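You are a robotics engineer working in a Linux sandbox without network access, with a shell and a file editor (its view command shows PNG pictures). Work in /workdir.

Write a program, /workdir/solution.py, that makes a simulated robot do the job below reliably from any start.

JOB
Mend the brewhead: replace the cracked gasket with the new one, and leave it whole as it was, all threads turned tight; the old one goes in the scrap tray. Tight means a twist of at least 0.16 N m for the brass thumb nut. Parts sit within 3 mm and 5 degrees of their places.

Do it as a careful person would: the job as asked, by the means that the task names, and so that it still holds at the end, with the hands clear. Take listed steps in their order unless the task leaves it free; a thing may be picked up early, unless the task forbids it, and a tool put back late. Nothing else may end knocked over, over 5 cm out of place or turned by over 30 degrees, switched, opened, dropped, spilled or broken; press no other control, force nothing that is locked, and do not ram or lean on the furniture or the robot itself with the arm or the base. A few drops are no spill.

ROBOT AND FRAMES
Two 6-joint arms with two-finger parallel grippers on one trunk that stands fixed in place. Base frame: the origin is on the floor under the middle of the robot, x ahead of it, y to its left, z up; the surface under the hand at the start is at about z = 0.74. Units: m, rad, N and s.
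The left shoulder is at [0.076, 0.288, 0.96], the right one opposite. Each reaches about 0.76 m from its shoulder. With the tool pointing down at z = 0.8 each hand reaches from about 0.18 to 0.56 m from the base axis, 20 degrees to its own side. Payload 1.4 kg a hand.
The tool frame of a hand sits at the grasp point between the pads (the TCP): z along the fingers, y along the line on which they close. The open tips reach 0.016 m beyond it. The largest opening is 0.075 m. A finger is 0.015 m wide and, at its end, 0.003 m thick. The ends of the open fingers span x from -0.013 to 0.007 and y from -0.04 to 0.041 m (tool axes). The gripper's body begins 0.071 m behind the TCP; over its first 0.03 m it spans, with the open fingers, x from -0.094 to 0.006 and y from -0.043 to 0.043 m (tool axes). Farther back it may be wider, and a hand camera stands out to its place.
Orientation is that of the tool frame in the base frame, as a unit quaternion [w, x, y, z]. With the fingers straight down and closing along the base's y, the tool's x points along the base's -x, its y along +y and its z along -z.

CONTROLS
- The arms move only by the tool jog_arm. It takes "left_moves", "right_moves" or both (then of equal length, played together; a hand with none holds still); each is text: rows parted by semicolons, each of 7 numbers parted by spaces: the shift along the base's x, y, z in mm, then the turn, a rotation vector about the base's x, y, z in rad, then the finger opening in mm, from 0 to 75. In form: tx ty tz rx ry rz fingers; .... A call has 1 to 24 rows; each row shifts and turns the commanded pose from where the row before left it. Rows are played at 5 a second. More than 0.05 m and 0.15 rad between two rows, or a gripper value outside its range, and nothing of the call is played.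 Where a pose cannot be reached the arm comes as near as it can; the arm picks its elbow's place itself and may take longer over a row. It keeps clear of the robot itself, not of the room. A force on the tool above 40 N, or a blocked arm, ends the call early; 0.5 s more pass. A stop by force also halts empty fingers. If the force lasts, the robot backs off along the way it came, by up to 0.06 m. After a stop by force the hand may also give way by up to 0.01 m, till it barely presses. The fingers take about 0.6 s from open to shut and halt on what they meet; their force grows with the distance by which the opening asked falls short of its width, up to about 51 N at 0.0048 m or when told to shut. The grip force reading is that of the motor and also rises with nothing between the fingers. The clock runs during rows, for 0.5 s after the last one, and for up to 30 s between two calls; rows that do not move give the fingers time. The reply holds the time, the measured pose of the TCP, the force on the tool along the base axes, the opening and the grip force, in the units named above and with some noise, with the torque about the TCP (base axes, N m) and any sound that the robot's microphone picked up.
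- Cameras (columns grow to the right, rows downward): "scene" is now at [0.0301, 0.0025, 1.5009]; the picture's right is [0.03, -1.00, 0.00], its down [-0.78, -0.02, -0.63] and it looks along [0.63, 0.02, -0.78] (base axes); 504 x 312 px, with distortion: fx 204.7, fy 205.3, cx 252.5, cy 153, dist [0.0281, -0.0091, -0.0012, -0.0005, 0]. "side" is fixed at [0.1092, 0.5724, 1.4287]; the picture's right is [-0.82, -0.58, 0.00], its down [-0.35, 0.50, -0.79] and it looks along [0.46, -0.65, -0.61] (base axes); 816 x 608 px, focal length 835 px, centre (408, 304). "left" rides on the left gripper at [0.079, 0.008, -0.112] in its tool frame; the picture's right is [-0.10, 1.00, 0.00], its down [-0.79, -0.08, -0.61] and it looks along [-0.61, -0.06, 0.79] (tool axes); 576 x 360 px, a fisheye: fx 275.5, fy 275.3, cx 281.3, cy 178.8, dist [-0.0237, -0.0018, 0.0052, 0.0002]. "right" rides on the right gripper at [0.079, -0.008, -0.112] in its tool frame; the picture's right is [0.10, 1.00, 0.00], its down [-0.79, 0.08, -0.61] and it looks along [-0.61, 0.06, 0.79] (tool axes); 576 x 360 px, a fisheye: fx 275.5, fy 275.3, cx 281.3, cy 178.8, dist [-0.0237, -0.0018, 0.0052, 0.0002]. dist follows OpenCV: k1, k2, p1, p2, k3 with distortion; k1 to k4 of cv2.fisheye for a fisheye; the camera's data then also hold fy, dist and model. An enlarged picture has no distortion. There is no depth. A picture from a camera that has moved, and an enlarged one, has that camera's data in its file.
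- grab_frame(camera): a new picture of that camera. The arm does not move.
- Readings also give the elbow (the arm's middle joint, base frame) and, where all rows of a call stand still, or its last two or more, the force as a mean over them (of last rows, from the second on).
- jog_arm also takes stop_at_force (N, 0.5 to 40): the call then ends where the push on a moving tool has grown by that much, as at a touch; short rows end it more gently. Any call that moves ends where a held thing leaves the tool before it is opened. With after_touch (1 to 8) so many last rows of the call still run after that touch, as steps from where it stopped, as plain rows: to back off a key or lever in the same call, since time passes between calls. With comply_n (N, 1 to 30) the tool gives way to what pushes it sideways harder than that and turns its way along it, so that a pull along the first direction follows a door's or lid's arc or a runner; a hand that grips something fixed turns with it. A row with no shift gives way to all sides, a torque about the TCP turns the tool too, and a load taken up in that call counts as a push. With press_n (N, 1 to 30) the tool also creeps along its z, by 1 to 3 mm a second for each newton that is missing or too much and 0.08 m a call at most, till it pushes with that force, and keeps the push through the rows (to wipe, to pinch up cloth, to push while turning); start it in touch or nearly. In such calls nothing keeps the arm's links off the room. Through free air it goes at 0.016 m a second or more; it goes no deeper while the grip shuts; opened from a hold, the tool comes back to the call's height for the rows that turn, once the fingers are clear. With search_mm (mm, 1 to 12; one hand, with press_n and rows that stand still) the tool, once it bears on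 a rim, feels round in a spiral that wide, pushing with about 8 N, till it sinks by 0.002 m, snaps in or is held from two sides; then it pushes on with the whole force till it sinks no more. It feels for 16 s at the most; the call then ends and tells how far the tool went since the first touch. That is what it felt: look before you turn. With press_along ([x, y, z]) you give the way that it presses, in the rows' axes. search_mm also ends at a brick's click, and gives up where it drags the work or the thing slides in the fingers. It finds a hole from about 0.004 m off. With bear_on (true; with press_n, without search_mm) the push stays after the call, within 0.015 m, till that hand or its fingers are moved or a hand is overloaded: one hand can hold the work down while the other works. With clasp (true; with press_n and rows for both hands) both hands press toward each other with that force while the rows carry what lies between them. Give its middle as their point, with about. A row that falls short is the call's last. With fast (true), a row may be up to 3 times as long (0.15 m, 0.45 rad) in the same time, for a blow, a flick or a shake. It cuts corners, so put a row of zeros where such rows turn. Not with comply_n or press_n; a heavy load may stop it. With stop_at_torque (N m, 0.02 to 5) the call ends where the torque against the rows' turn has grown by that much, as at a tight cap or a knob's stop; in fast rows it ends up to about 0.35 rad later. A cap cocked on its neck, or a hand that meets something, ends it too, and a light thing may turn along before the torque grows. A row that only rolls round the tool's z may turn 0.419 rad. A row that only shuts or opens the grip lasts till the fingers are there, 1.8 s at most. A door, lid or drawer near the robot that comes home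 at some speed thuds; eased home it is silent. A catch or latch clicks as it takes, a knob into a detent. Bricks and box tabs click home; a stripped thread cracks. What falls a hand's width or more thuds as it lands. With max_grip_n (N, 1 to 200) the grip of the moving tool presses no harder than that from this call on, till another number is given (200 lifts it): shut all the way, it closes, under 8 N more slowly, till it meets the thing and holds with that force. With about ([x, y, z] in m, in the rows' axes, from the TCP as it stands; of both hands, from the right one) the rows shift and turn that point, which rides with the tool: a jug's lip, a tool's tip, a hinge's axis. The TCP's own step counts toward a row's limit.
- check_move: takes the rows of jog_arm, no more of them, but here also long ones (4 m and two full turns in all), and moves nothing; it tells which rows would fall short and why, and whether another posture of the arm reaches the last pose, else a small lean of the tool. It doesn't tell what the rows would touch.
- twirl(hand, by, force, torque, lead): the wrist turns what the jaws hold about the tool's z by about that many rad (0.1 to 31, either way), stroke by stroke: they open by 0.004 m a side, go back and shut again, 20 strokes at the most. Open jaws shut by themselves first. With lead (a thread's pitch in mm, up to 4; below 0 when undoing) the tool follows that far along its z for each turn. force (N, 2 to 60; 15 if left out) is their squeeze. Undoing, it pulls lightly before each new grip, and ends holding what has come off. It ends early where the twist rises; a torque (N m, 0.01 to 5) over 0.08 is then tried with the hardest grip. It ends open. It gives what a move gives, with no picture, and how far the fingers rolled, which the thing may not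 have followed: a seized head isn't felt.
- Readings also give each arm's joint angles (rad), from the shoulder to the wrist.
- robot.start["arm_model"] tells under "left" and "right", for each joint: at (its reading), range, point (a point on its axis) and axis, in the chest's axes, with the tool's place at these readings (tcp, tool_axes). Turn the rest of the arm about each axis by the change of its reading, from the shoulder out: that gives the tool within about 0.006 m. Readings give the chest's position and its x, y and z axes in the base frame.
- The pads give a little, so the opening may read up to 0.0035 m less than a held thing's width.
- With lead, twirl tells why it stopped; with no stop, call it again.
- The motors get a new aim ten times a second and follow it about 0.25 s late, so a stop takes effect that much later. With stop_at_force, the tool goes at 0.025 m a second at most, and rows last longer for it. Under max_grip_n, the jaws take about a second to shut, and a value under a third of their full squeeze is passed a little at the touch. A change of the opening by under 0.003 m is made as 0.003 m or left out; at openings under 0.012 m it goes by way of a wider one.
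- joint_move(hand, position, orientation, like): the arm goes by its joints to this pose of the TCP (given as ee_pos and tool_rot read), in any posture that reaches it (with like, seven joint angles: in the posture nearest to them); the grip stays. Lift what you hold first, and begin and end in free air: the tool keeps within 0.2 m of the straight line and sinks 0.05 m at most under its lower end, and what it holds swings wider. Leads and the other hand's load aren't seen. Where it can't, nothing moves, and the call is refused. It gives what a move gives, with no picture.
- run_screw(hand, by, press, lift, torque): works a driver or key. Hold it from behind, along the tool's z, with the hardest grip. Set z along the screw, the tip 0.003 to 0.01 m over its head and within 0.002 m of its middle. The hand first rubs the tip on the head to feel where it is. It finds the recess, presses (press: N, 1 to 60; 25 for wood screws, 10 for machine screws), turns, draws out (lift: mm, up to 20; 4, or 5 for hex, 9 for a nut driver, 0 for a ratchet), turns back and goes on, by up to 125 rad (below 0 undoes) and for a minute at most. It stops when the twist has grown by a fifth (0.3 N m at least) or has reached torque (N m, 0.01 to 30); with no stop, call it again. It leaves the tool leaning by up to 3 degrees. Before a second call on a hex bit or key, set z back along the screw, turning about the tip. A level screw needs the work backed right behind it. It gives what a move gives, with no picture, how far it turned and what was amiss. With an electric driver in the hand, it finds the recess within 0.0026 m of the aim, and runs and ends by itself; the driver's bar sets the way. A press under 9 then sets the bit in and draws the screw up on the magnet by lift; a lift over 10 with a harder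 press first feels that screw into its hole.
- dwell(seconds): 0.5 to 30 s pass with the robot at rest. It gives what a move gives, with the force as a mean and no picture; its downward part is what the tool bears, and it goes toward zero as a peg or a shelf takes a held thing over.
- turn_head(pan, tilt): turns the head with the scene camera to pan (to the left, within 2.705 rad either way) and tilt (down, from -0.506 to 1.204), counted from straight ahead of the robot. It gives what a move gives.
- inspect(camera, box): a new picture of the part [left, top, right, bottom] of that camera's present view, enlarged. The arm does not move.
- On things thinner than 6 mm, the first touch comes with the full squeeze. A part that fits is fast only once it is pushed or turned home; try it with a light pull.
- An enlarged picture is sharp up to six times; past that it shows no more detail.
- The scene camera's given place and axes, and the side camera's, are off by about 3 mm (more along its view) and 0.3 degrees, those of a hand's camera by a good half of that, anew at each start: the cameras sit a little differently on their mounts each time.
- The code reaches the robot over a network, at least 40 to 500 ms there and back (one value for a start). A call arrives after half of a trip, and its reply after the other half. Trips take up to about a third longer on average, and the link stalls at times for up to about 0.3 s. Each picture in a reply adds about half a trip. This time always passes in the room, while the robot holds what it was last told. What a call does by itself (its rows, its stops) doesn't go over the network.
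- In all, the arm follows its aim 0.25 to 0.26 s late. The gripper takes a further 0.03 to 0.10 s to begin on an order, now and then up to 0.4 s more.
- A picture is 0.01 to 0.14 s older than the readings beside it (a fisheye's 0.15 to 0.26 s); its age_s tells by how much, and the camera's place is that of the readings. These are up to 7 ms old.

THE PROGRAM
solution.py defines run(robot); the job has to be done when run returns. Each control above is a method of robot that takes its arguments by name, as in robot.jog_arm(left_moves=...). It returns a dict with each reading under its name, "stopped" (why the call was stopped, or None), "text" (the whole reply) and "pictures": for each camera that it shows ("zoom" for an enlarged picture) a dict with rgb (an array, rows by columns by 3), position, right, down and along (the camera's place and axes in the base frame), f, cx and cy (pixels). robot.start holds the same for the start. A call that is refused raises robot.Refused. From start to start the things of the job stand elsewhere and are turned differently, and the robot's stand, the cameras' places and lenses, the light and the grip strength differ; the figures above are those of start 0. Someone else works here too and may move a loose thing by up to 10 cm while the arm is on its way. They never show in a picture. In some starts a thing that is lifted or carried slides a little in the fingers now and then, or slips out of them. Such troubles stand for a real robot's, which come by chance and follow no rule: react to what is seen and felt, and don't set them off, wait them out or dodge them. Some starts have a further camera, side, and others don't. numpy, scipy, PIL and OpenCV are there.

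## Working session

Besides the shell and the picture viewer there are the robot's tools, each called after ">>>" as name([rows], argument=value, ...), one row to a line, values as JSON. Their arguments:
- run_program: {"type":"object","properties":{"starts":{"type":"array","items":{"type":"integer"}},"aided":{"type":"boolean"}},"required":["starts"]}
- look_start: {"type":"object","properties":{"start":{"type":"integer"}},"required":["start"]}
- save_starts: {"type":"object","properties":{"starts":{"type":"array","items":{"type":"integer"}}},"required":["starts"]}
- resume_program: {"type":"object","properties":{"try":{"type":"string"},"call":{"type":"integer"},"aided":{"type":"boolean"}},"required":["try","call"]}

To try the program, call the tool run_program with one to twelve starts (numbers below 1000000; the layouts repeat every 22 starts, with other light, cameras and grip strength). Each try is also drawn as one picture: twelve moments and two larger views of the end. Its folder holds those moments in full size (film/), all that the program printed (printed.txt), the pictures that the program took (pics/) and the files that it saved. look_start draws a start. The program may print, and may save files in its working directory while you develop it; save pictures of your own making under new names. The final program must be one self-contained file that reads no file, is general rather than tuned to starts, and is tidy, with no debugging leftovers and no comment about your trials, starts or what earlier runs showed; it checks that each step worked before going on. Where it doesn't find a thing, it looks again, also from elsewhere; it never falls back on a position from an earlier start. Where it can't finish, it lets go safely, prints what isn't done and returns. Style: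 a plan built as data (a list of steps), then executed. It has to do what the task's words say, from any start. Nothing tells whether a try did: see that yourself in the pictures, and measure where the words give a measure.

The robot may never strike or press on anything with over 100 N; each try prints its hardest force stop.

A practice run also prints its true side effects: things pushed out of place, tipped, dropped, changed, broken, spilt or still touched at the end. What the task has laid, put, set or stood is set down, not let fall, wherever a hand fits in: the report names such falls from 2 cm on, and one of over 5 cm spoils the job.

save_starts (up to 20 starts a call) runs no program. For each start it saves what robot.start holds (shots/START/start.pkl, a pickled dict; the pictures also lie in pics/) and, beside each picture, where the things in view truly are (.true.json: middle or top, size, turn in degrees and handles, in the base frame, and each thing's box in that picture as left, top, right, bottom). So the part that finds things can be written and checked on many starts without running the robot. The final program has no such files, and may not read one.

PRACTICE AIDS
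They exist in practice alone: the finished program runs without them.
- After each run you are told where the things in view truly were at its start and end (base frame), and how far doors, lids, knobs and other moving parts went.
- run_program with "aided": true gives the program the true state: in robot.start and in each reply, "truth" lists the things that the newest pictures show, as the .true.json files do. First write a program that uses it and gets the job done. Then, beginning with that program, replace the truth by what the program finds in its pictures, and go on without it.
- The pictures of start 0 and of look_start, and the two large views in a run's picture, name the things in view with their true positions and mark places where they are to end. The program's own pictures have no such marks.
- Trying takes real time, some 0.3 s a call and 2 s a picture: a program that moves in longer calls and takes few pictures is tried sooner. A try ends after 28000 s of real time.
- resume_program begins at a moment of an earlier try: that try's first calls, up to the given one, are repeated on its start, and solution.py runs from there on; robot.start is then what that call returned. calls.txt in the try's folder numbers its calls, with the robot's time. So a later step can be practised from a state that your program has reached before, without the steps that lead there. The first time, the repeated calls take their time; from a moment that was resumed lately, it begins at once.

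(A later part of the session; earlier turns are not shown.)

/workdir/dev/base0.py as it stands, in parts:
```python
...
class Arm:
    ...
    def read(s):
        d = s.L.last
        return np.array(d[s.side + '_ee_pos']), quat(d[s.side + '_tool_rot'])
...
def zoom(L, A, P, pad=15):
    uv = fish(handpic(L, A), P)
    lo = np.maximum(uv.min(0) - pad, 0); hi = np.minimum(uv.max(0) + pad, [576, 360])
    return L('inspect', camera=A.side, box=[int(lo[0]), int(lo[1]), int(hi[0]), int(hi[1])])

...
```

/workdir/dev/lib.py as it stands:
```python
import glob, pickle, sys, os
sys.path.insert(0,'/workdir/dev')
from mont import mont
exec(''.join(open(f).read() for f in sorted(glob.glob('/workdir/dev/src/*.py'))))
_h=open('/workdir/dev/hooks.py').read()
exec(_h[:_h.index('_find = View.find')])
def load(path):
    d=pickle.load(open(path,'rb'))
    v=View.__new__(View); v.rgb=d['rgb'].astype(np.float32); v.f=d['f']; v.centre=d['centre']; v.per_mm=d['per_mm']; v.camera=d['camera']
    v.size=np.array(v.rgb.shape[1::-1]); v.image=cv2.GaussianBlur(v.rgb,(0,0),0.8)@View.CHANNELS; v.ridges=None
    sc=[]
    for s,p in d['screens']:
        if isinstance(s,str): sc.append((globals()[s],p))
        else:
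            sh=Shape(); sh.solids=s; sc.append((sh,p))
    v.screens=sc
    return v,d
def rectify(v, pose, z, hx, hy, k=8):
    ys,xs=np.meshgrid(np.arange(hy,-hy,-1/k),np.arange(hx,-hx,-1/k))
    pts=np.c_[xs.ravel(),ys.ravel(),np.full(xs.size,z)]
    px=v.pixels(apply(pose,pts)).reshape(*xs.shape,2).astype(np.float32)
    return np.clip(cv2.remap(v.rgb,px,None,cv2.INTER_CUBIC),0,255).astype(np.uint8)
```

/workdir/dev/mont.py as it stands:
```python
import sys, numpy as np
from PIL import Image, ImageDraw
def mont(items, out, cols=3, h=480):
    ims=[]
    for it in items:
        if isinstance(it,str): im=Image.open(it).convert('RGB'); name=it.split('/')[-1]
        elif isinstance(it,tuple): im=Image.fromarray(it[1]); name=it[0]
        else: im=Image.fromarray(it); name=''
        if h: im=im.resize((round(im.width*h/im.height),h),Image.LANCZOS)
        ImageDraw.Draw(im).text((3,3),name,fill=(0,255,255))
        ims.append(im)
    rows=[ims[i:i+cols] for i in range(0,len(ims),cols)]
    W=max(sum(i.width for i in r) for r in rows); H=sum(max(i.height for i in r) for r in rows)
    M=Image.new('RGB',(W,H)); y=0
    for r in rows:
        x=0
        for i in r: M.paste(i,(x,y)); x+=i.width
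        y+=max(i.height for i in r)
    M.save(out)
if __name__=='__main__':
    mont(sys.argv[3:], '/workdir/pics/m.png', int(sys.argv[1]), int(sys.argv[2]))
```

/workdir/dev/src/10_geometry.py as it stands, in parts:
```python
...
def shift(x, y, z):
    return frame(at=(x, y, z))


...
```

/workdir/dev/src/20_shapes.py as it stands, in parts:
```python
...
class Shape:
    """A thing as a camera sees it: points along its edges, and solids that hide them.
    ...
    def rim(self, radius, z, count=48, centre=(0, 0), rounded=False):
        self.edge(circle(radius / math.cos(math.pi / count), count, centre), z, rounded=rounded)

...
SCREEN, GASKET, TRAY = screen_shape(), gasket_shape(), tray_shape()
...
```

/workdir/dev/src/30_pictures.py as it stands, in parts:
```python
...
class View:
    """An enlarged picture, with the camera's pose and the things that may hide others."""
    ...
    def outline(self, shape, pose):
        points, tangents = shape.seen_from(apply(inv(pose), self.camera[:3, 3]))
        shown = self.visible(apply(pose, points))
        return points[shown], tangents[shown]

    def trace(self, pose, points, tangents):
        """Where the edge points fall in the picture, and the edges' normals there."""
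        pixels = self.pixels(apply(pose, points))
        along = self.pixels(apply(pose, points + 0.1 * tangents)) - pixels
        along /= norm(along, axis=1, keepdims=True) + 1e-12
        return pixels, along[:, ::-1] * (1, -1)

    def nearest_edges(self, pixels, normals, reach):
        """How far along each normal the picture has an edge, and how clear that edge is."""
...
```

```bash
cd /workdir && cat runs/008_start1/notes.txt | sed 's/ sd .*//' | cut -c1-170
```

```text
[4 587s]    find f0004_001_BODY score 0.79 moved [-0.8 -2.5 -0.3 -0.   0.  -0.3]
[5 587s]    find f0005_002_CLAMP score 0.80 moved [-1.7 -1.3 -0.   0.2 -0.  -0.2]
[5 587s] see clamp [548.3 128.7 806. ] yaw -0.2 tilt 0.2 | mid [548.33 128.68 810.46] | [549, 130, 810] y-90.0 t0
[17 598s] sink True [-0.4  0.5 -0.7 -0.1 -0.6 -0.1]
[18 599s] closed 50 54.7 45.5
[19 599s]    find f0019_003_CLAMP score 0.75 moved [-0.2 -0.1  0.1 -0.1  0.5  0. ]
[19 599s] see clamp [548.1 128.6 806.1] yaw -0.1 tilt 0.5 | mid [548.16 128.6  810.56] | [549, 130, 811] y-90.0 t0
[20 600s] up [546.07 133.4  823.77] ([-0.1, 0.7, 0.1], np.float64(-5.1)) 54.7 [549, 130, 812] y-90.0 t0
[21 601s] up [546.02 133.67 827.61] ([0.3, -0.2, -1.2], np.float64(-8.3)) 54.7 [549, 130, 816] y-90.0 t0
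[22 602s] up [546.42 133.79 834.  ] ([0.3, -0.4, -1.6], np.float64(-8.9)) 54.7 [549, 130, 822] y-90.0 t0
[23 602s] up [546.43 133.35 840.99] ([0.6, -0.9, -0.2], np.float64(-8.9)) 54.7 [549, 130, 829] y-90.0 t0
[24 603s] up [544.39 135.05 847.97] ([1.6, -0.9, -1.3], np.float64(-9.1)) 54.7 [547, 131, 836] y-90.0 t1
[25 604s] up [543.46 135.39 854.08] ([3.2, -0.9, -0.8], np.float64(-10.1)) 54.7 [545, 131, 842] y-90.0 t1
[27 605s]    find f0027_004_BODY score 0.87 moved [-0.1 -0.8  0.4 -0.1 -0.  -0.2]
[28 605s]    find f0028_005_CLAMP score 0.81 moved [ 0.1 -0.1 -0.1 -0.1  0.1 -0.1]
[28 605s] see clamp [545.9 130.2 854.5] yaw -0.2 tilt 1.6 | mid [546.02 130.18 858.95] | [546, 131, 859] y-90.0 t1
[30 610s]    find f0030_006_BODY score 0.82 moved [-2.4 -2.  -0.   0.1  0.1 -0.1]
[31 610s]    find f0031_007_CLAMP score 0.84 moved [ 0.1  0.  -0.   0.  -0.1 -0. ]
[31 610s] see clamp [353.  152.1 764.2] yaw 0.2 tilt 0.7 | mid [353.   152.08 768.68] | [353, 153, 768] y-90.0 t0
[36 613s]    find f0036_008_BODY score 0.82 moved [-0.6 -0.2  0.3 -0.   0.1 -0. ]
[37 613s]    find f0037_009_CLAMP score 0.86 moved [-0.   0.1  0.   0.   0.   0. ]
[37 613s] see clamp [350.1 150.3 761.9] yaw -0.1 tilt 1.1 | mid [350.22 150.28 766.38] | [350, 151, 765] y-90.0 t0
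[43 619s] sink False [ 0.4 -0.4  1.3 -0.2  0.1  0.1] ([-3.0, 2.7, 11.8], np.float64(8.0))
[44 619s]    find f0044_010_CLAMP score 0.85 moved [ 0.1 -0.4 -0.5 -0.2  0.2  0. ]
[44 619s] see clamp [350.5 149.2 740.8] yaw 0.1 tilt 1.3 | mid [350.65 149.24 745.35] | [351, 150, 746] y-90.0 t0
[46 620s]    find f0046_011_CLAMP score 0.86 moved [ 0.6 -0.5 -1.3  0.1 -0.2  0.2]
[46 620s] see clamp [351.2 148.7 739.5] yaw 0.2 tilt 1.1 | mid [351.24 148.72 744.03] | [352, 151, 744] y-90.0 t0
[48 622s]    find f0048_012_CLAMP score 0.87 moved [0.8 1.4 1.6 0.1 0.1 0.1]
[48 622s] see clamp [351.9 150.1 741.1] yaw 0.3 tilt 1.2 | mid [352.03 150.1  745.61] | [352, 151, 744] y-90.0 t0
[52 629s]    find f0052_013_BODY score 0.83 moved [-0.1  0.3 -0.5 -0.  -0.   0.1]
[53 629s]    find f0053_014_SCREEN score 0.90 moved [-0.5  0.4 -0.2  0.2  0.3  0. ]
[53 629s] see screen [549.5 130.4 795.8] yaw 0.0 tilt 0.4 | mid [549.55 130.37 806.84] | [550, 130, 807] y-90.0 t0
[66 640s] sink True [-0.2 -0.4 -0.6 -0.1 -0.5  0.1]
[67 642s] closed 40 36.5 34.8
[68 642s]    find f0068_015_SCREEN score 0.90 moved [-0.  -1.  -0.4  0.4  0.7 -0. ]
[68 642s] see screen [549.5 129.4 795.5] yaw 0.0 tilt 1.1 | mid [549.66 129.32 806.48] | [550, 131, 807] y-90.0 t0
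[69 643s] up [545.48 131.78 823.39] ([1.1, 0.0, -1.0], np.float64(-4.9)) 36.5 [550, 131, 807] y-90.0 t0
[70 644s] up [545.   131.94 827.16] ([-1.1, -0.1, -1.9], np.float64(-8.2)) 36.5 [550, 131, 810] y-90.0 t0
[71 644s] up [543.3  133.65 832.48] ([2.9, -1.4, -2.2], np.float64(-10.1)) 36.7 [547, 132, 815] y-90.0 t1
[72 645s] up [541.7  133.91 841.03] ([-4.6, 1.5, -1.5], np.float64(-8.6)) 36.7 [546, 132, 824] y-90.0 t1
[73 646s] up [541.87 133.64 847.34] ([-1.3, 0.7, -0.9], np.float64(-9.3)) 36.7 [546, 132, 831] y-90.0 t1
[74 647s] up [542.27 133.72 853.77] ([1.5, -1.0, -1.3], np.float64(-9.8)) 36.7 [546, 132, 837] y-90.0 t1
[76 648s]    find f0076_016_BODY score 0.82 moved [ 0.3 -0.1  0.3  0.1 -0.1 -0. ]
[77 648s]    find f0077_017_SCREEN score 0.90 moved [ 0.2 -0.1  0.3 -0.4 -0.8 -0. ]
[77 648s] see screen [546.3 131.9 842.3] yaw 0.1 tilt 1.4 | mid [546.58 131.74 853.31] | [547, 132, 853] y-90.0 t1
[79 652s]    find f0079_018_BODY score 0.85 moved [-1.  -2.1  0.6 -0.  -0.1 -0.1]
[80 652s]    find f0080_019_SCREEN score 0.78 moved [-0.3 -0.1 -0.2 -0.   0.8  0. ]
[80 652s] see screen [442.   61.8 764.3] yaw -0.1 tilt 1.7 | mid [442.27  61.66 775.28] | [443, 62, 775] y-90.0 t0
[88 658s]    find f0088_020_BODY score 0.85 moved [-0.1 -0.6  0.3 -0.  -0.  -0.1]
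[89 658s]    find f0089_021_SCREEN score 0.75 moved [-0.1 -0.   0.  -0.   0.1  0. ]
[89 658s] see screen [439.4  60.6 762.6] yaw -0.1 tilt 1.9 | mid [439.77  60.5  773.55] | [441, 61, 773] y-90.0 t1
[97 665s] sink False [ 1.7 -0.9 -0.3 -0.4 -0.8 -0.1] ([-0.2, -0.9, 7.2], np.float64(8.3))
[98 665s]    find f0098_022_SCREEN score 0.89 moved [ 0.2  0.2 -0.6  0.6  0.1 -0. ]
[98 665s] see screen [442.3  59.1 739.1] yaw -0.4 tilt 1.1 | mid [442.49  58.95 750.14] | [443, 59, 751] y-90.0 t0
[100 666s]    find f0100_023_SCREEN score 0.82 moved [-1.1 -3.8  0.9  1.5 -0.7 -0. ]
[100 666s] see screen [441.2  55.3 740. ] yaw -0.4 tilt 2.1 | mid [441.21  54.87 751.03] | [442, 55, 751] y-89.0 t2
[102 668s]    find f0102_024_SCREEN score 0.88 moved [ 0.3 -0.3  0.6 -2.   0.3  0. ]
[102 668s] see screen [441.5  55.  740.7] yaw -0.4 tilt 0.5 | mid [441.59  54.93 751.69] | [442, 55, 751] y-90.0 t0
[106 674s]    find f0106_025_BODY score 0.88 moved [ 0.2  0.5 -0.2 -0.1  0.   0. ]
[107 674s]    find f0107_026_GASKET score 0.56 moved [-0.3  1.8  0.2  0.1  0.1  0. ]
[107 674s] see cracked [549.7 131.8 790.2] yaw 0.0 tilt 0.2 | mid [549.73 131.8  796.19] | [550, 131, 796] y-91.0 t0
[121 686s] sink True [ 0.4 -0.1 -0.5 -0.1  0.  -0.1]
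[122 688s] closed 3 51.1 1.7
[123 688s]    find f0123_027_GASKET score 0.56 moved [ 0.5 -3.4 -1.3 -0.2 -0.3 -0. ]
[123 688s] see cracked [550.2 128.4 788.9] yaw -0.0 tilt 0.3 | mid [550.19 128.43 794.93] | [551, 130, 796] y-94.0 t0
[124 690s] closed 6 49.0 8.0
[125 690s]    find f0125_028_GASKET score 0.51 moved [ 0.6 -0.6 -0.1 -0.3 -0.2 -0. ]
[125 690s] see cracked [550.8 127.8 788.8] yaw 0.0 tilt 0.6 | mid [550.73 127.88 794.8 ] | [550, 130, 796] y-95.0 t0
[126 691s] closed 10 49.0 7.7
[127 691s]    find f0127_029_GASKET score 0.54 moved [ 0.3 -0.4 -0.3 -0.1 -0.2  0. ]
[127 691s] see cracked [551.  127.5 788.5] yaw 0.0 tilt 0.8 | mid [550.96 127.52 794.54] | [550, 130, 796] y-95.0 t0
[128 692s] up [546.63 135.92 807.47] ([-0.6, 0.0, -0.1], np.float64(-4.3)) 49.0 [550, 130, 796] y-95.0 t0
[129 693s] up [545.83 136.22 808.39] ([-2.3, -0.1, -2.4], np.float64(-10.4)) 49.0 [550, 131, 796] y-95.0 t0
[130 694s] up [545.94 136.48 809.8 ] ([-1.6, -0.5, -4.7], np.float64(-16.0)) 49.0 [550, 131, 797] y-95.0 t0
[131 696s] up [544.98 138.11 827.92] ([-6.2, 1.1, -0.2], np.float64(-5.0)) 38.0 [548, 132, 813] y-95.0 t1
[132 696s] up [544.24 137.74 831.98] ([-0.4, -0.7, -0.2], np.float64(-8.0)) 38.0 [547, 132, 817] y-95.0 t1
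[133 697s] up [544.88 137.36 840.76] ([-3.4, 0.6, -1.1], np.float64(-6.1)) 38.0 [548, 131, 826] y-95.0 t1
[135 698s]    find f0135_030_BODY score 0.86 moved [ 0.3  0.2  0.5 -0.  -0.1 -0.1]
[136 698s]    find f0136_031_GASKET score 0.31 moved [ 0.8  2.4 -1.5  1.6 -0.8 -0. ]
[136 698s] see cracked [549.5 132.1 833.3] yaw 0.5 tilt 1.8 | mid [549.46 131.93 839.28] | [548, 132, 839] y-95.0 t1
[138 703s]    find f0138_032_BODY score 0.88 moved [ 0.1  1.4  0.1 -0.   0.   0.1]
[139 703s]    find f0139_033_GASKET score 0.31 moved [ 1.   2.3 -1.9  1.8 -1.   0. ]
[139 703s] see cracked [361.8 -18.3 763.7] yaw 15.6 tilt 2.4 | mid [361.63 -18.47 769.74] | [360, -19, 769] y-80.0 t0
[141 704s]    find f0141_034_BODY score 0.87 moved [-0.   0.3  0.1  0.1 -0.   0.1]
[142 704s]    find f0142_035_GASKET score 0.30 moved [ 1.   2.3 -1.9  1.7 -1.   0. ]
[142 704s] see cracked [361.  -17.9 763.2] yaw 15.5 tilt 2.3 | mid [360.88 -18.03 769.24] | [360, -18, 769] y-80.0 t1
[148 710s] sink False [ 0.2 -0.8  1.7 -0.3 -0.3 -0.1] ([-1.5, 2.0, 5.9], np.float64(9.0))
[149 710s]    find f0149_036_GASKET score 0.36 moved [ 1.1  3.6 -1.3  2.4 -2.2  0. ]
[149 710s] see cracked [361.4 -17.4 740.5] yaw 15.5 tilt 3.8 | mid [361.06 -17.62 746.44] | [360, -19, 746] y-80.0 t0
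[151 711s]    find f0151_037_GASKET score 0.71 moved [-1.8 -0.1 -1.5 -0.2  0.9 -0. ]
[151 711s] see cracked [358.5 -21.  740.3] yaw 15.5 tilt 0.3 | mid [358.5  -21.02 746.27] | [360, -19, 746] y-80.0 t0
[153 713s]    find f0153_038_GASKET score 0.74 moved [-0.4  1.2  1.3  0.2  0.5 -0. ]
[153 713s] see cracked [358.  -19.8 741.6] yaw 15.5 tilt 0.6 | mid [358.11 -19.8  747.59] | [360, -19, 746] y-80.0 t0
[156 718s]    find f0156_039_BODY score 0.92 moved [ 0.8 -0.  -0.3 -0.1 -0.1  0.1]
[157 718s]    find f0157_040_GASKET score 0.11 moved [ 0. -0.  0.  0. -0. -0.]
[159 721s]    find f0159_041_BODY score 0.92 moved [ 0.6  1.3 -0.1  0.   0.   0.1]
[160 721s]    find f0160_042_GASKET score 0.12 moved [-0.  0. -0. -0. -0. -0.]
[162 724s]    find f0162_043_BODY score 0.78 moved [-0.4 -2.3  0.3 -0.  -0.  -0.3]
[163 724s]    find f0163_044_GASKET score 0.12 moved [-0. -0.  0. -0. -0.  0.]
```

```bash
cd /workdir/runs/008_start1 && python3 ../../dev/mont.py 4 480 f0028*.jpg f0077*.jpg f0102*.jpg f0107*.jpg f0123*.jpg f0127*.jpg f0136*.jpg f0142*.jpg f0153*.jpg f0157*.jpg f0160*.jpg f0163*.jpg
```

```text
(no output)
```

View /workdir/pics/m.png

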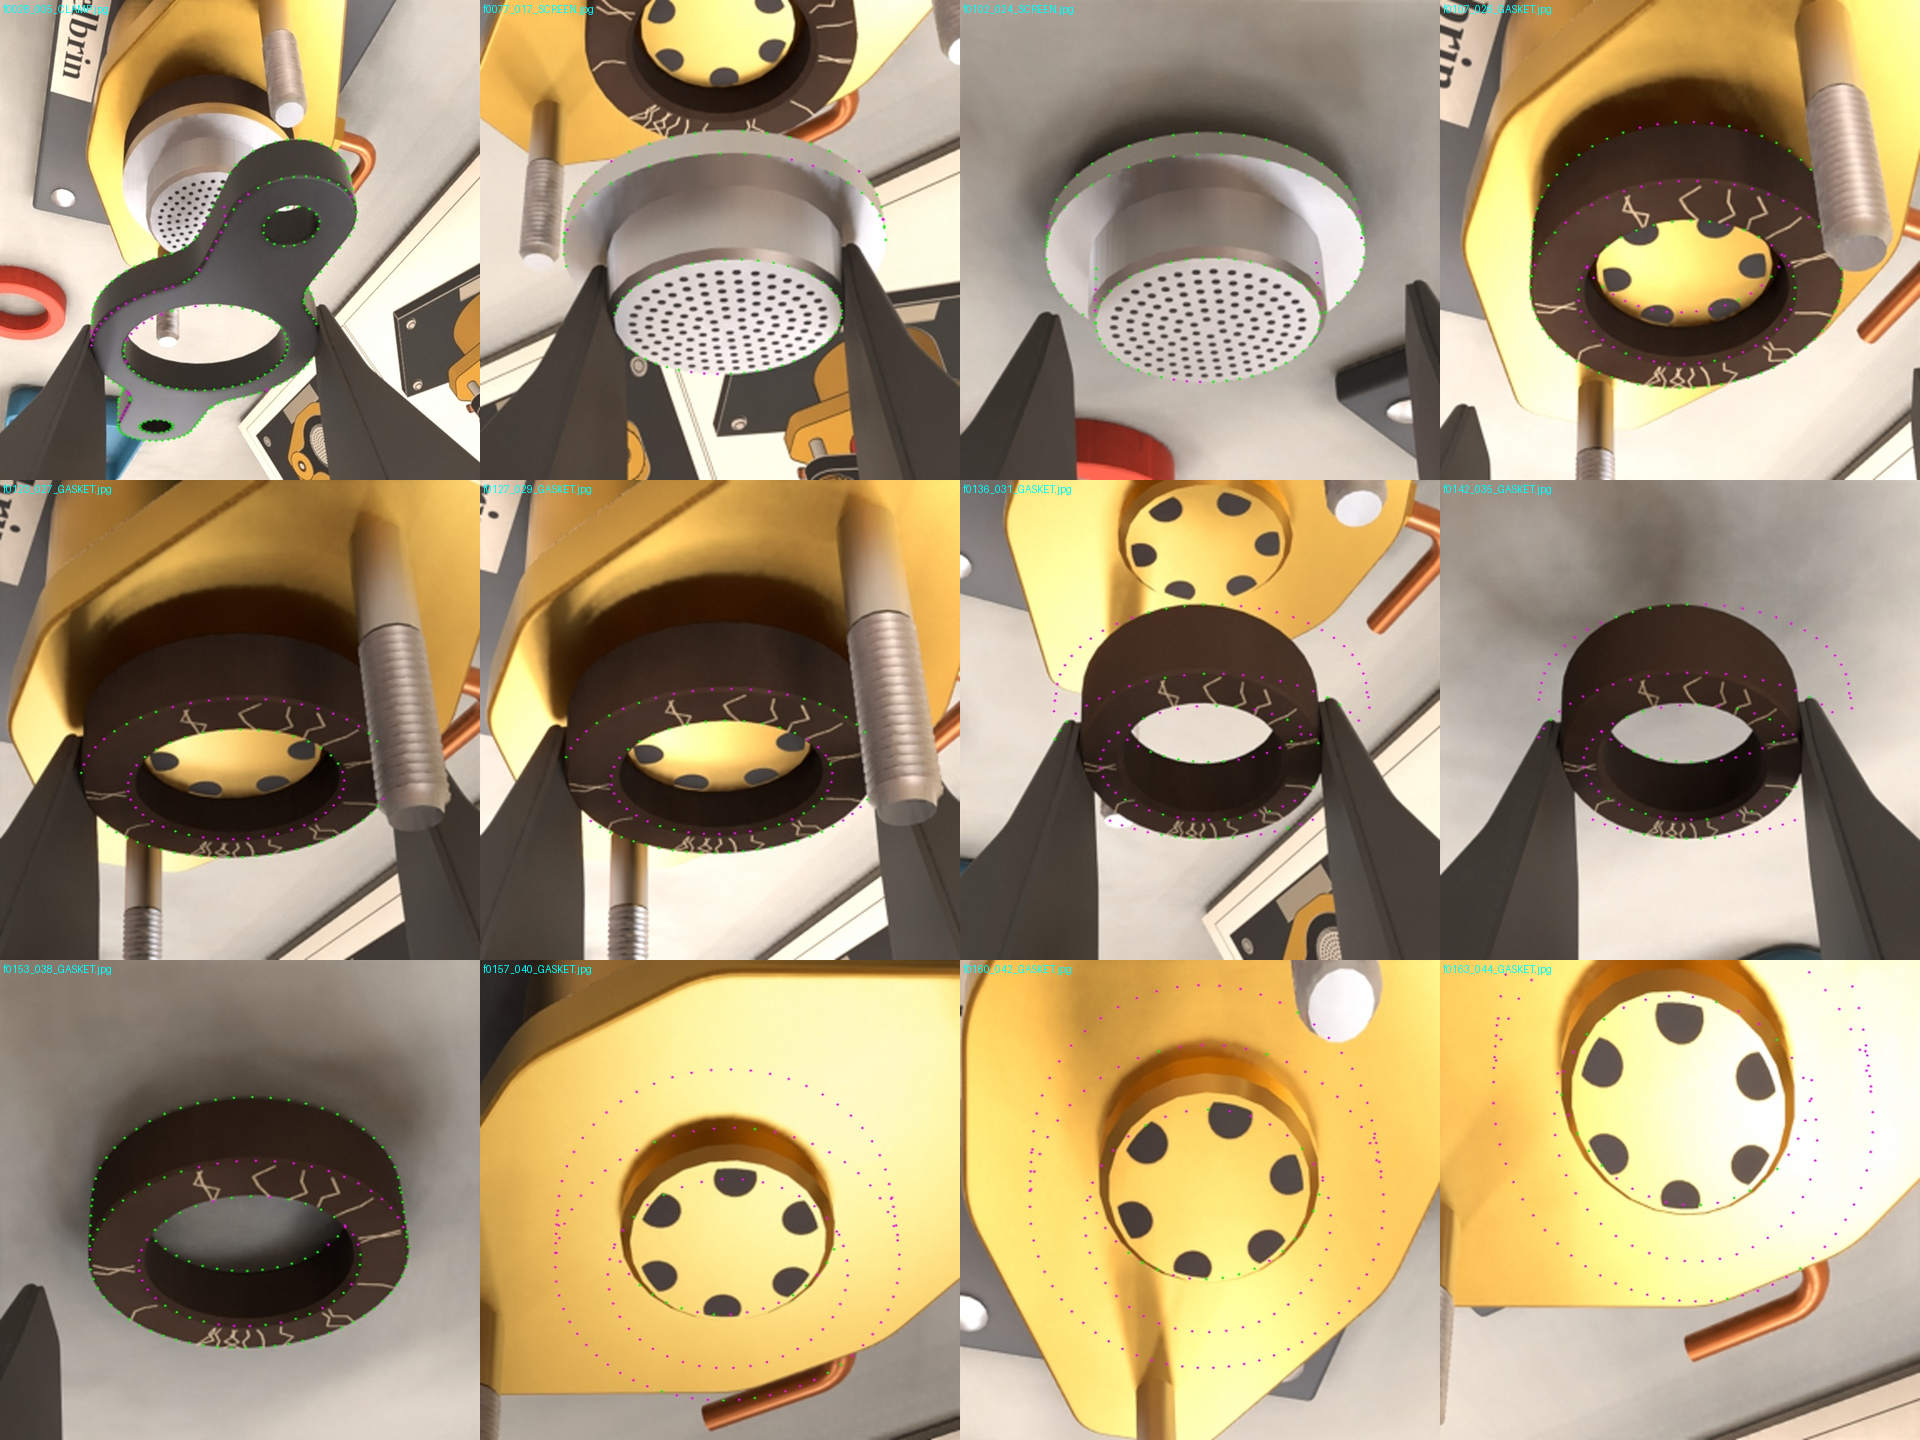

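```bash
cd /workdir && cat > dev/calls.py <<'EOF'
import pickle, sys, numpy as np
np.set_printoptions(suppress=True, precision=1, linewidth=200)
def calls(run):
    f=open('/workdir/runs/%s/calls.pkl'%run,'rb'); out=[]
    while True:
        try: out.append(pickle.load(f))
        except EOFError: return out
if __name__=='__main__':
    rng=[tuple(map(int,a.split('-'))) for a in sys.argv[2:]]
    last={}
    for n,name,kw,r in calls(sys.argv[1]):
        for s in ('left','right'):
            if s+'_moves' in kw:
                rows=np.array([[float(x) for x in row.split()] for row in kw[s+'_moves'].split(';')])
                p=np.array(r[s+'_ee_pos'])*1000
                if any(a<=n<=b for a,b in rng):
                    print(n,s[0],len(rows),'cmd',rows[:,:3].sum(0),'rz %.1f'%(rows[:,5].sum()*57.3),'got',p-last.get(s,p),'F',r[s+'_force'],'T',r[s+'_ft_torque'][2],'w %.1f'%(r[s+'_width']*1000),r['stopped'] or '')
                last[s]=p
EOF
python3 dev/calls.py 008_start1 6-17 32-43 54-66 81-99 140-150
```

```text
6 l 1 cmd [-3.6 -3.8  0. ] rz -0.4 got [-3.3 -4.3 -3.3] F [3.6, -0.3, 0.5] T -0.01 w 71.6 
7 l 1 cmd [-0.8  0.   0. ] rz -0.1 got [-1.6  0.4 -1.8] F [7.7, -2.2, 0.8] T 0.02 w 71.6 
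8 l 1 cmd [ 0.5 -0.3  0. ] rz 0.0 got [-0.2  0.4 -0.4] F [1.4, 0.2, 1.8] T -0.02 w 71.6 
9 l 1 cmd [ 0.7 -0.7  0. ] rz 0.0 got [-0.5 -0.9 -0.4] F [-0.1, 0.0, -0.5] T 0.03 w 71.6 
10 l 1 cmd [1.1 0.1 0. ] rz 0.0 got [ 1.7 -0.4 -0.6] F [2.2, -0.4, 0.1] T -0.04 w 71.6 
11 l 1 cmd [-0.3  0.5  1.5] rz -0.0 got [-0.1  0.5  0. ] F [0.2, -0.1, 0.1] T 0.01 w 71.6 
12 l 1 cmd [-0.1  0.  -6. ] rz 0.0 got [ 0.5 -0.4 -2.8] F [7.0, -2.0, 0.8] T 0.05 w 71.6 
13 l 1 cmd [-0.4  0.3 -6. ] rz 0.0 got [-0.2  0.5 -4.8] F [0.3, -0.3, 2.0] T 0.03 w 71.6 
14 l 1 cmd [-0.3  0.  -6. ] rz 0.0 got [ 0.7  0.5 -3.8] F [4.2, -1.6, 0.1] T 0.06 w 71.6 
15 l 1 cmd [-0.6 -0.2 -6. ] rz 0.0 got [-1.1 -0.7 -5.9] F [0.0, -0.8, 0.9] T 0.02 w 71.6 
16 l 1 cmd [ 0.1  0.2 -3.1] rz 0.0 got [ 0.4 -0.9 -2.6] F [5.1, -0.6, 1.5] T -0.02 w 71.6 
17 l 1 cmd [-0.1  0.7 -1.2] rz 0.0 got [-0.6  1.8 -2.1] F [-4.6, 1.3, -0.1] T 0.05 w 71.6 
32 l 1 cmd [-2.3 -1.9  0. ] rz -0.2 got [-2.3 -1.4 -1.5] F [-1.9, 2.1, -0.4] T -0.08 w 54.7 
33 l 1 cmd [-0.4 -0.7  0. ] rz -0.2 got [-1.2 -0.3 -0.7] F [0.6, 0.5, 0.5] T 0.03 w 54.7 
34 l 1 cmd [ 0.6 -0.5  0. ] rz 0.1 got [-0.1  0.1 -0.4] F [-0.3, 0.8, 0.4] T -0.02 w 54.7 
35 l 1 cmd [ 0.7 -0.6  0. ] rz 0.0 got [ 0.7 -0.5  0.1] F [0.2, 0.3, -0.2] T 0.0 w 54.7 
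38 l 1 cmd [-0.1 -0.2 -6. ] rz 0.0 got [ 1.  -0.6 -4.8] F [-2.8, 0.5, 1.8] T 0.02 w 54.7 
39 l 1 cmd [-0.6  0.2 -6. ] rz 0.0 got [ 0.2 -0.5 -5.6] F [0.2, 0.0, 0.3] T -0.01 w 54.7 
40 l 1 cmd [-0.7  0.5 -6. ] rz 0.0 got [-1.   1.  -6.3] F [1.5, 0.2, 0.4] T 0.01 w 54.7 
41 l 1 cmd [-0.  -0.1 -6. ] rz 0.0 got [ 0.6 -0.4 -3.3] F [-0.7, 1.5, 6.9] T -0.12 w 54.9 
42 l 1 cmd [-0.4  0.1 -3.8] rz 0.0 got [-0.2 -0.4 -0.4] F [-1.5, 2.4, 8.5] T -0.09 w 54.9 
43 l 1 cmd [-0.3  0.3 -3.5] rz 0.0 got [ 0.   0.2 -0.3] F [-3.0, 2.7, 11.8] T -0.14 w 54.9 
54 l 1 cmd [-1.7  2.7  0. ] rz 0.2 got [-2.4  2.5 -3.8] F [0.8, -0.6, 0.2] T -0.03 w 51.5 
55 l 1 cmd [0.1 0.5 0. ] rz 0.2 got [-0.7  0.5 -0.8] F [0.4, -0.2, 0.1] T 0.03 w 51.5 
56 l 1 cmd [0.7 0.1 0. ] rz 0.1 got [ 0.5  1.5 -1.4] F [1.7, -0.5, -0.4] T -0.04 w 51.5 
57 l 1 cmd [ 0.3 -1.2  0. ] rz 0.0 got [-0.1 -0.4  0. ] F [0.8, -0.4, 0.0] T 0.0 w 51.5 
58 l 1 cmd [ 0.3 -0.8  0. ] rz -0.0 got [-0.1 -0.4  0. ] F [0.3, -0.1, -0.1] T -0.02 w 51.5 
59 l 1 cmd [ 0.4 -0.5  0. ] rz -0.0 got [0. 0. 0.] F [-1.8, 0.7, -0.7] T -0.04 w 51.5 
60 l 1 cmd [ 0.4 -0.5  0. ] rz -0.0 got [ 0.9 -0.5  0.6] F [-4.8, 1.1, -0.8] T -0.05 w 51.5 
61 l 1 cmd [-0.2 -0.  -6. ] rz 0.0 got [ 1.9 -1.5 -1.1] F [0.5, 0.0, 1.3] T -0.02 w 51.5 
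62 l 1 cmd [-1.2  0.9 -6. ] rz 0.0 got [-0.5  1.9 -5.8] F [4.1, -2.1, 1.4] T -0.01 w 51.5 
63 l 1 cmd [-1.  -0.1 -6. ] rz 0.0 got [-1.4 -0.6 -6.1] F [0.2, 0.0, 1.0] T -0.03 w 51.5 
64 l 1 cmd [-0.2  0.2 -6. ] rz 0.0 got [-1.1  0.2 -6.5] F [0.7, -0.7, 1.0] T -0.03 w 51.5 
65 l 1 cmd [ 0.6  0.2 -2.5] rz 0.0 got [ 0.7  0.1 -2.2] F [0.5, 0.1, 0.4] T 0.0 w 51.5 
66 l 1 cmd [ 0.1  0.1 -1. ] rz 0.0 got [ 0.1 -0.2 -1.6] F [-1.2, -0.5, 0.7] T -0.02 w 51.5 
81 l 1 cmd [-1.6 -1.6  0. ] rz -0.1 got [-1.6 -0.7 -1.2] F [-2.5, 3.0, 0.4] T -0.05 w 36.7 
82 l 1 cmd [-0.1 -1.1  0. ] rz -0.1 got [-0.7 -0.8 -0.2] F [1.4, 0.2, -1.1] T -0.03 w 36.7 
83 l 1 cmd [ 0.4 -0.4  0. ] rz -0.1 got [ 0.  -0.2 -1.2] F [-1.6, 2.6, -0.5] T -0.05 w 36.7 
84 l 1 cmd [ 0.4 -0.2  1.3] rz -0.1 got [0.  0.1 0.1] F [-0.3, 0.4, 0.1] T 0.02 w 36.7 
85 l 1 cmd [ 0.4 -0.3  1.2] rz -0.0 got [-0.2  0.2  0. ] F [0.1, 0.6, -1.3] T 0.03 w 36.7 
86 l 1 cmd [ 0.6 -0.5  1.2] rz -0.0 got [ 0.3 -0.2  1.1] F [-2.1, 1.5, -2.3] T -0.02 w 36.7 
87 l 1 cmd [ 0.3 -0.3  0. ] rz -0.0 got [ 0.   0.2 -0.3] F [-0.9, 1.1, -0.7] T -0.02 w 36.7 
90 l 1 cmd [ 0.3 -0.3 -6. ] rz 0.0 got [ 1.5 -1.4 -2.4] F [-0.6, 0.4, 0.2] T 0.04 w 36.7 
91 l 1 cmd [-0.7  0.4 -6. ] rz 0.0 got [ 0.5 -0.5 -4.6] F [-0.4, 0.1, -0.2] T -0.04 w 36.7 
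92 l 1 cmd [-1.   0.7 -6. ] rz 0.0 got [-1.4  1.1 -6.2] F [1.0, 0.0, 0.8] T -0.01 w 36.7 
93 l 1 cmd [-0.1  0.  -6. ] rz 0.0 got [ 0.  -0.1 -5.5] F [-3.2, 1.8, 0.2] T 0.03 w 36.7 
94 l 1 cmd [-0.1  0.  -5.2] rz 0.0 got [ 1.1 -1.  -3.6] F [-0.1, 0.9, 0.9] T 0.0 w 36.7 
95 l 1 cmd [-0.7  0.6 -2.6] rz 0.0 got [ 0.1 -0.1 -0.2] F [0.2, -0.2, 4.7] T 0.01 w 36.7 
96 l 1 cmd [-0.8  0.7 -2.4] rz 0.0 got [ 0.1  0.2 -0.3] F [0.5, 0.7, 6.9] T -0.02 w 36.7 
97 l 1 cmd [-0.8  0.6 -2.2] rz 0.0 got [0.3 0.1 0. ] F [-0.2, -0.9, 7.2] T -0.04 w 36.7 
99 l 2 cmd [0. 0. 0.] rz 0.0 got [ 1.4 -0.5 -0.2] F [-0.1, 0.3, 1.6] T -0.03 w 51.7 
140 l 1 cmd [-0.6  0.5  0. ] rz 0.0 got [-0.8  0.3 -0.5] F [0.3, -0.2, 0.0] T 0.01 w 38.0 
143 l 1 cmd [-0.   0.1 -6. ] rz 0.0 got [ 0.1  0.2 -6.1] F [-0.6, -0.4, -0.2] T 0.0 w 38.0 
144 l 1 cmd [-0.  -0.1 -6. ] rz 0.0 got [-0.2 -0.2 -5.5] F [-0.4, -0.1, -0.3] T 0.0 w 38.0 
145 l 1 cmd [ 0.1  0.  -6. ] rz 0.0 got [-0.3 -0.9 -6.1] F [1.1, -0.3, 1.9] T -0.02 w 38.0 
146 l 1 cmd [ 0.3  0.6 -6. ] rz 0.0 got [ 1.1  0.4 -5. ] F [-0.5, -0.5, 1.4] T 0.0 w 37.8 
147 l 1 cmd [-0.3  0.3 -4.4] rz 0.0 got [-0.4 -0.1 -0.8] F [-0.1, 0.3, 6.1] T -0.02 w 38.0 
148 l 1 cmd [-0.1  0.4 -3.8] rz 0.0 got [ 0.  -0.2 -0.3] F [-1.5, 2.0, 5.9] T 0.02 w 38.0 
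150 l 2 cmd [0. 0. 0.] rz 0.0 got [ 3.3  4.7 -2. ] F [-0.4, 2.3, 4.4] T -0.05 w 69.7 
```

```bash
cd /workdir && cat > /tmp/a.py <<'EOF'
exec(open('/workdir/dev/lib.py').read())
import json
from PIL import Image
H=shift(550,130,740)
# boss: best radius and height of the top rim
vs=[]
for b,g in (('f0156_039_BODY','f0157_040_GASKET'),('f0159_041_BODY','f0160_042_GASKET'),('f0162_043_BODY','f0163_044_GASKET')):
    vb,db=load('runs/008_start1/%s.pkl'%b); v,d=load('runs/008_start1/%s.pkl'%g)
    v.camera=H@inv(db['pose'])@vb.camera; vs.append((v,H))
def scan(vs,rs,zs,sel=None):
    out=[]
    for r in rs:
        for z in zs:
            s=Shape(); s.rim(r,z,60); t=[]
            if sel is not None: s.solids=sel
            for v,P in vs:
                pts,tg=v.outline(s,P)
                if not len(pts): continue
                px,n=v.trace(P,pts,tg); o,w=v.nearest_edges(px,n,4); t+=list(np.exp(-o**2/2)*np.minimum(1,3*w))
            out.append((round(float(np.sum(t)/len(vs)/60),2),round(float(r),1),round(float(z),1)))
    out.sort(reverse=True); res=[]
    for o in out:
        if all(abs(o[1]-p[1])+abs(o[2]-p[2])>.9 for p in res): res.append(o)
    return res[:5]
print('boss',scan(vs,np.arange(14,17.5,.2),np.arange(49.6,57,.2)))
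vs=[]
for f in sorted(glob.glob('runs/008_start1/*SCREEN.pkl')):
    v,d=load(f); vs.append((v,d['pose']))
print('screen top',scan(vs[::2],np.arange(16.6,20,.2),np.arange(19,23,.2)))
print('screen foot',scan(vs[::2],np.arange(17,20,.2),np.arange(9,11,.2)))
vs=[]
for f in ('f0107_026','f0151_037','f0153_038'):
    v,d=load('runs/008_start1/%s_GASKET.pkl'%f); v.image=cv2.GaussianBlur(250*np.log(v.rgb+30),(0,0),0.8)@View.CHANNELS; vs.append((v,d['pose']))
print('gasket in',scan(vs,np.arange(15.6,20,.2),np.arange(9,13,.2)))
print('gasket in low',scan(vs,np.arange(15.6,20,.2),np.arange(-1,3,.2)))
print('gasket out',scan(vs,np.arange(24,27,.2),np.arange(9,13,.2)))
ims=[(255*np.clip(v.rgb/130,0,1)**.8).astype(np.uint8) for v,_ in vs[1:]]
for s in (0,3):
    f='shots/%d/pics/000_side.png'%s
    if os.path.exists(f):
        t=[t for t in json.load(open(f[:-4]+'.true.json'))['things'] if 'tray' in t['name'] and 'box' in t]
        if t: b=t[0]['box']; ims.append(np.array(Image.open(f).convert('RGB').crop((b[0]-5,b[1]-5,b[2]+5,b[3]+5))))
ims+=[f for f in sorted(glob.glob('runs/003_start2/pics/*zoom.png'))[:1]]
mont(ims,'pics/m.png',3,450)
EOF
python3 /tmp/a.py
```

```text
boss [(0.76, 15.0, 55.0), (0.75, 16.4, 53.4), (0.62, 16.2, 52.6), (0.59, 14.8, 54.2), (0.56, 15.2, 55.8)]
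screen top [(0.82, 17.8, 22.0), (0.64, 19.0, 21.0), (0.61, 18.4, 20.2), (0.6, 17.2, 21.4), (0.56, 16.6, 21.0)]
screen foot [(0.58, 19.0, 10.2), (0.51, 18.6, 9.6), (0.46, 19.4, 10.8), (0.44, 18.0, 9.2), (0.32, 17.2, 9.0)]
gasket in [(0.93, 17.0, 11.0), (0.74, 18.4, 12.2), (0.52, 17.8, 12.6), (0.48, 17.6, 10.6), (0.46, 16.4, 11.6)]
gasket in low [(0.41, 16.4, 1.4), (0.38, 15.6, 2.2), (0.36, 17.2, 0.8), (0.31, 18.0, 0.2), (0.28, 18.6, -0.2)]
gasket out [(0.85, 26.0, 11.6), (0.67, 25.4, 12.2), (0.44, 25.2, 10.8), (0.44, 24.8, 12.6), (0.4, 24.8, 10.2)]
```

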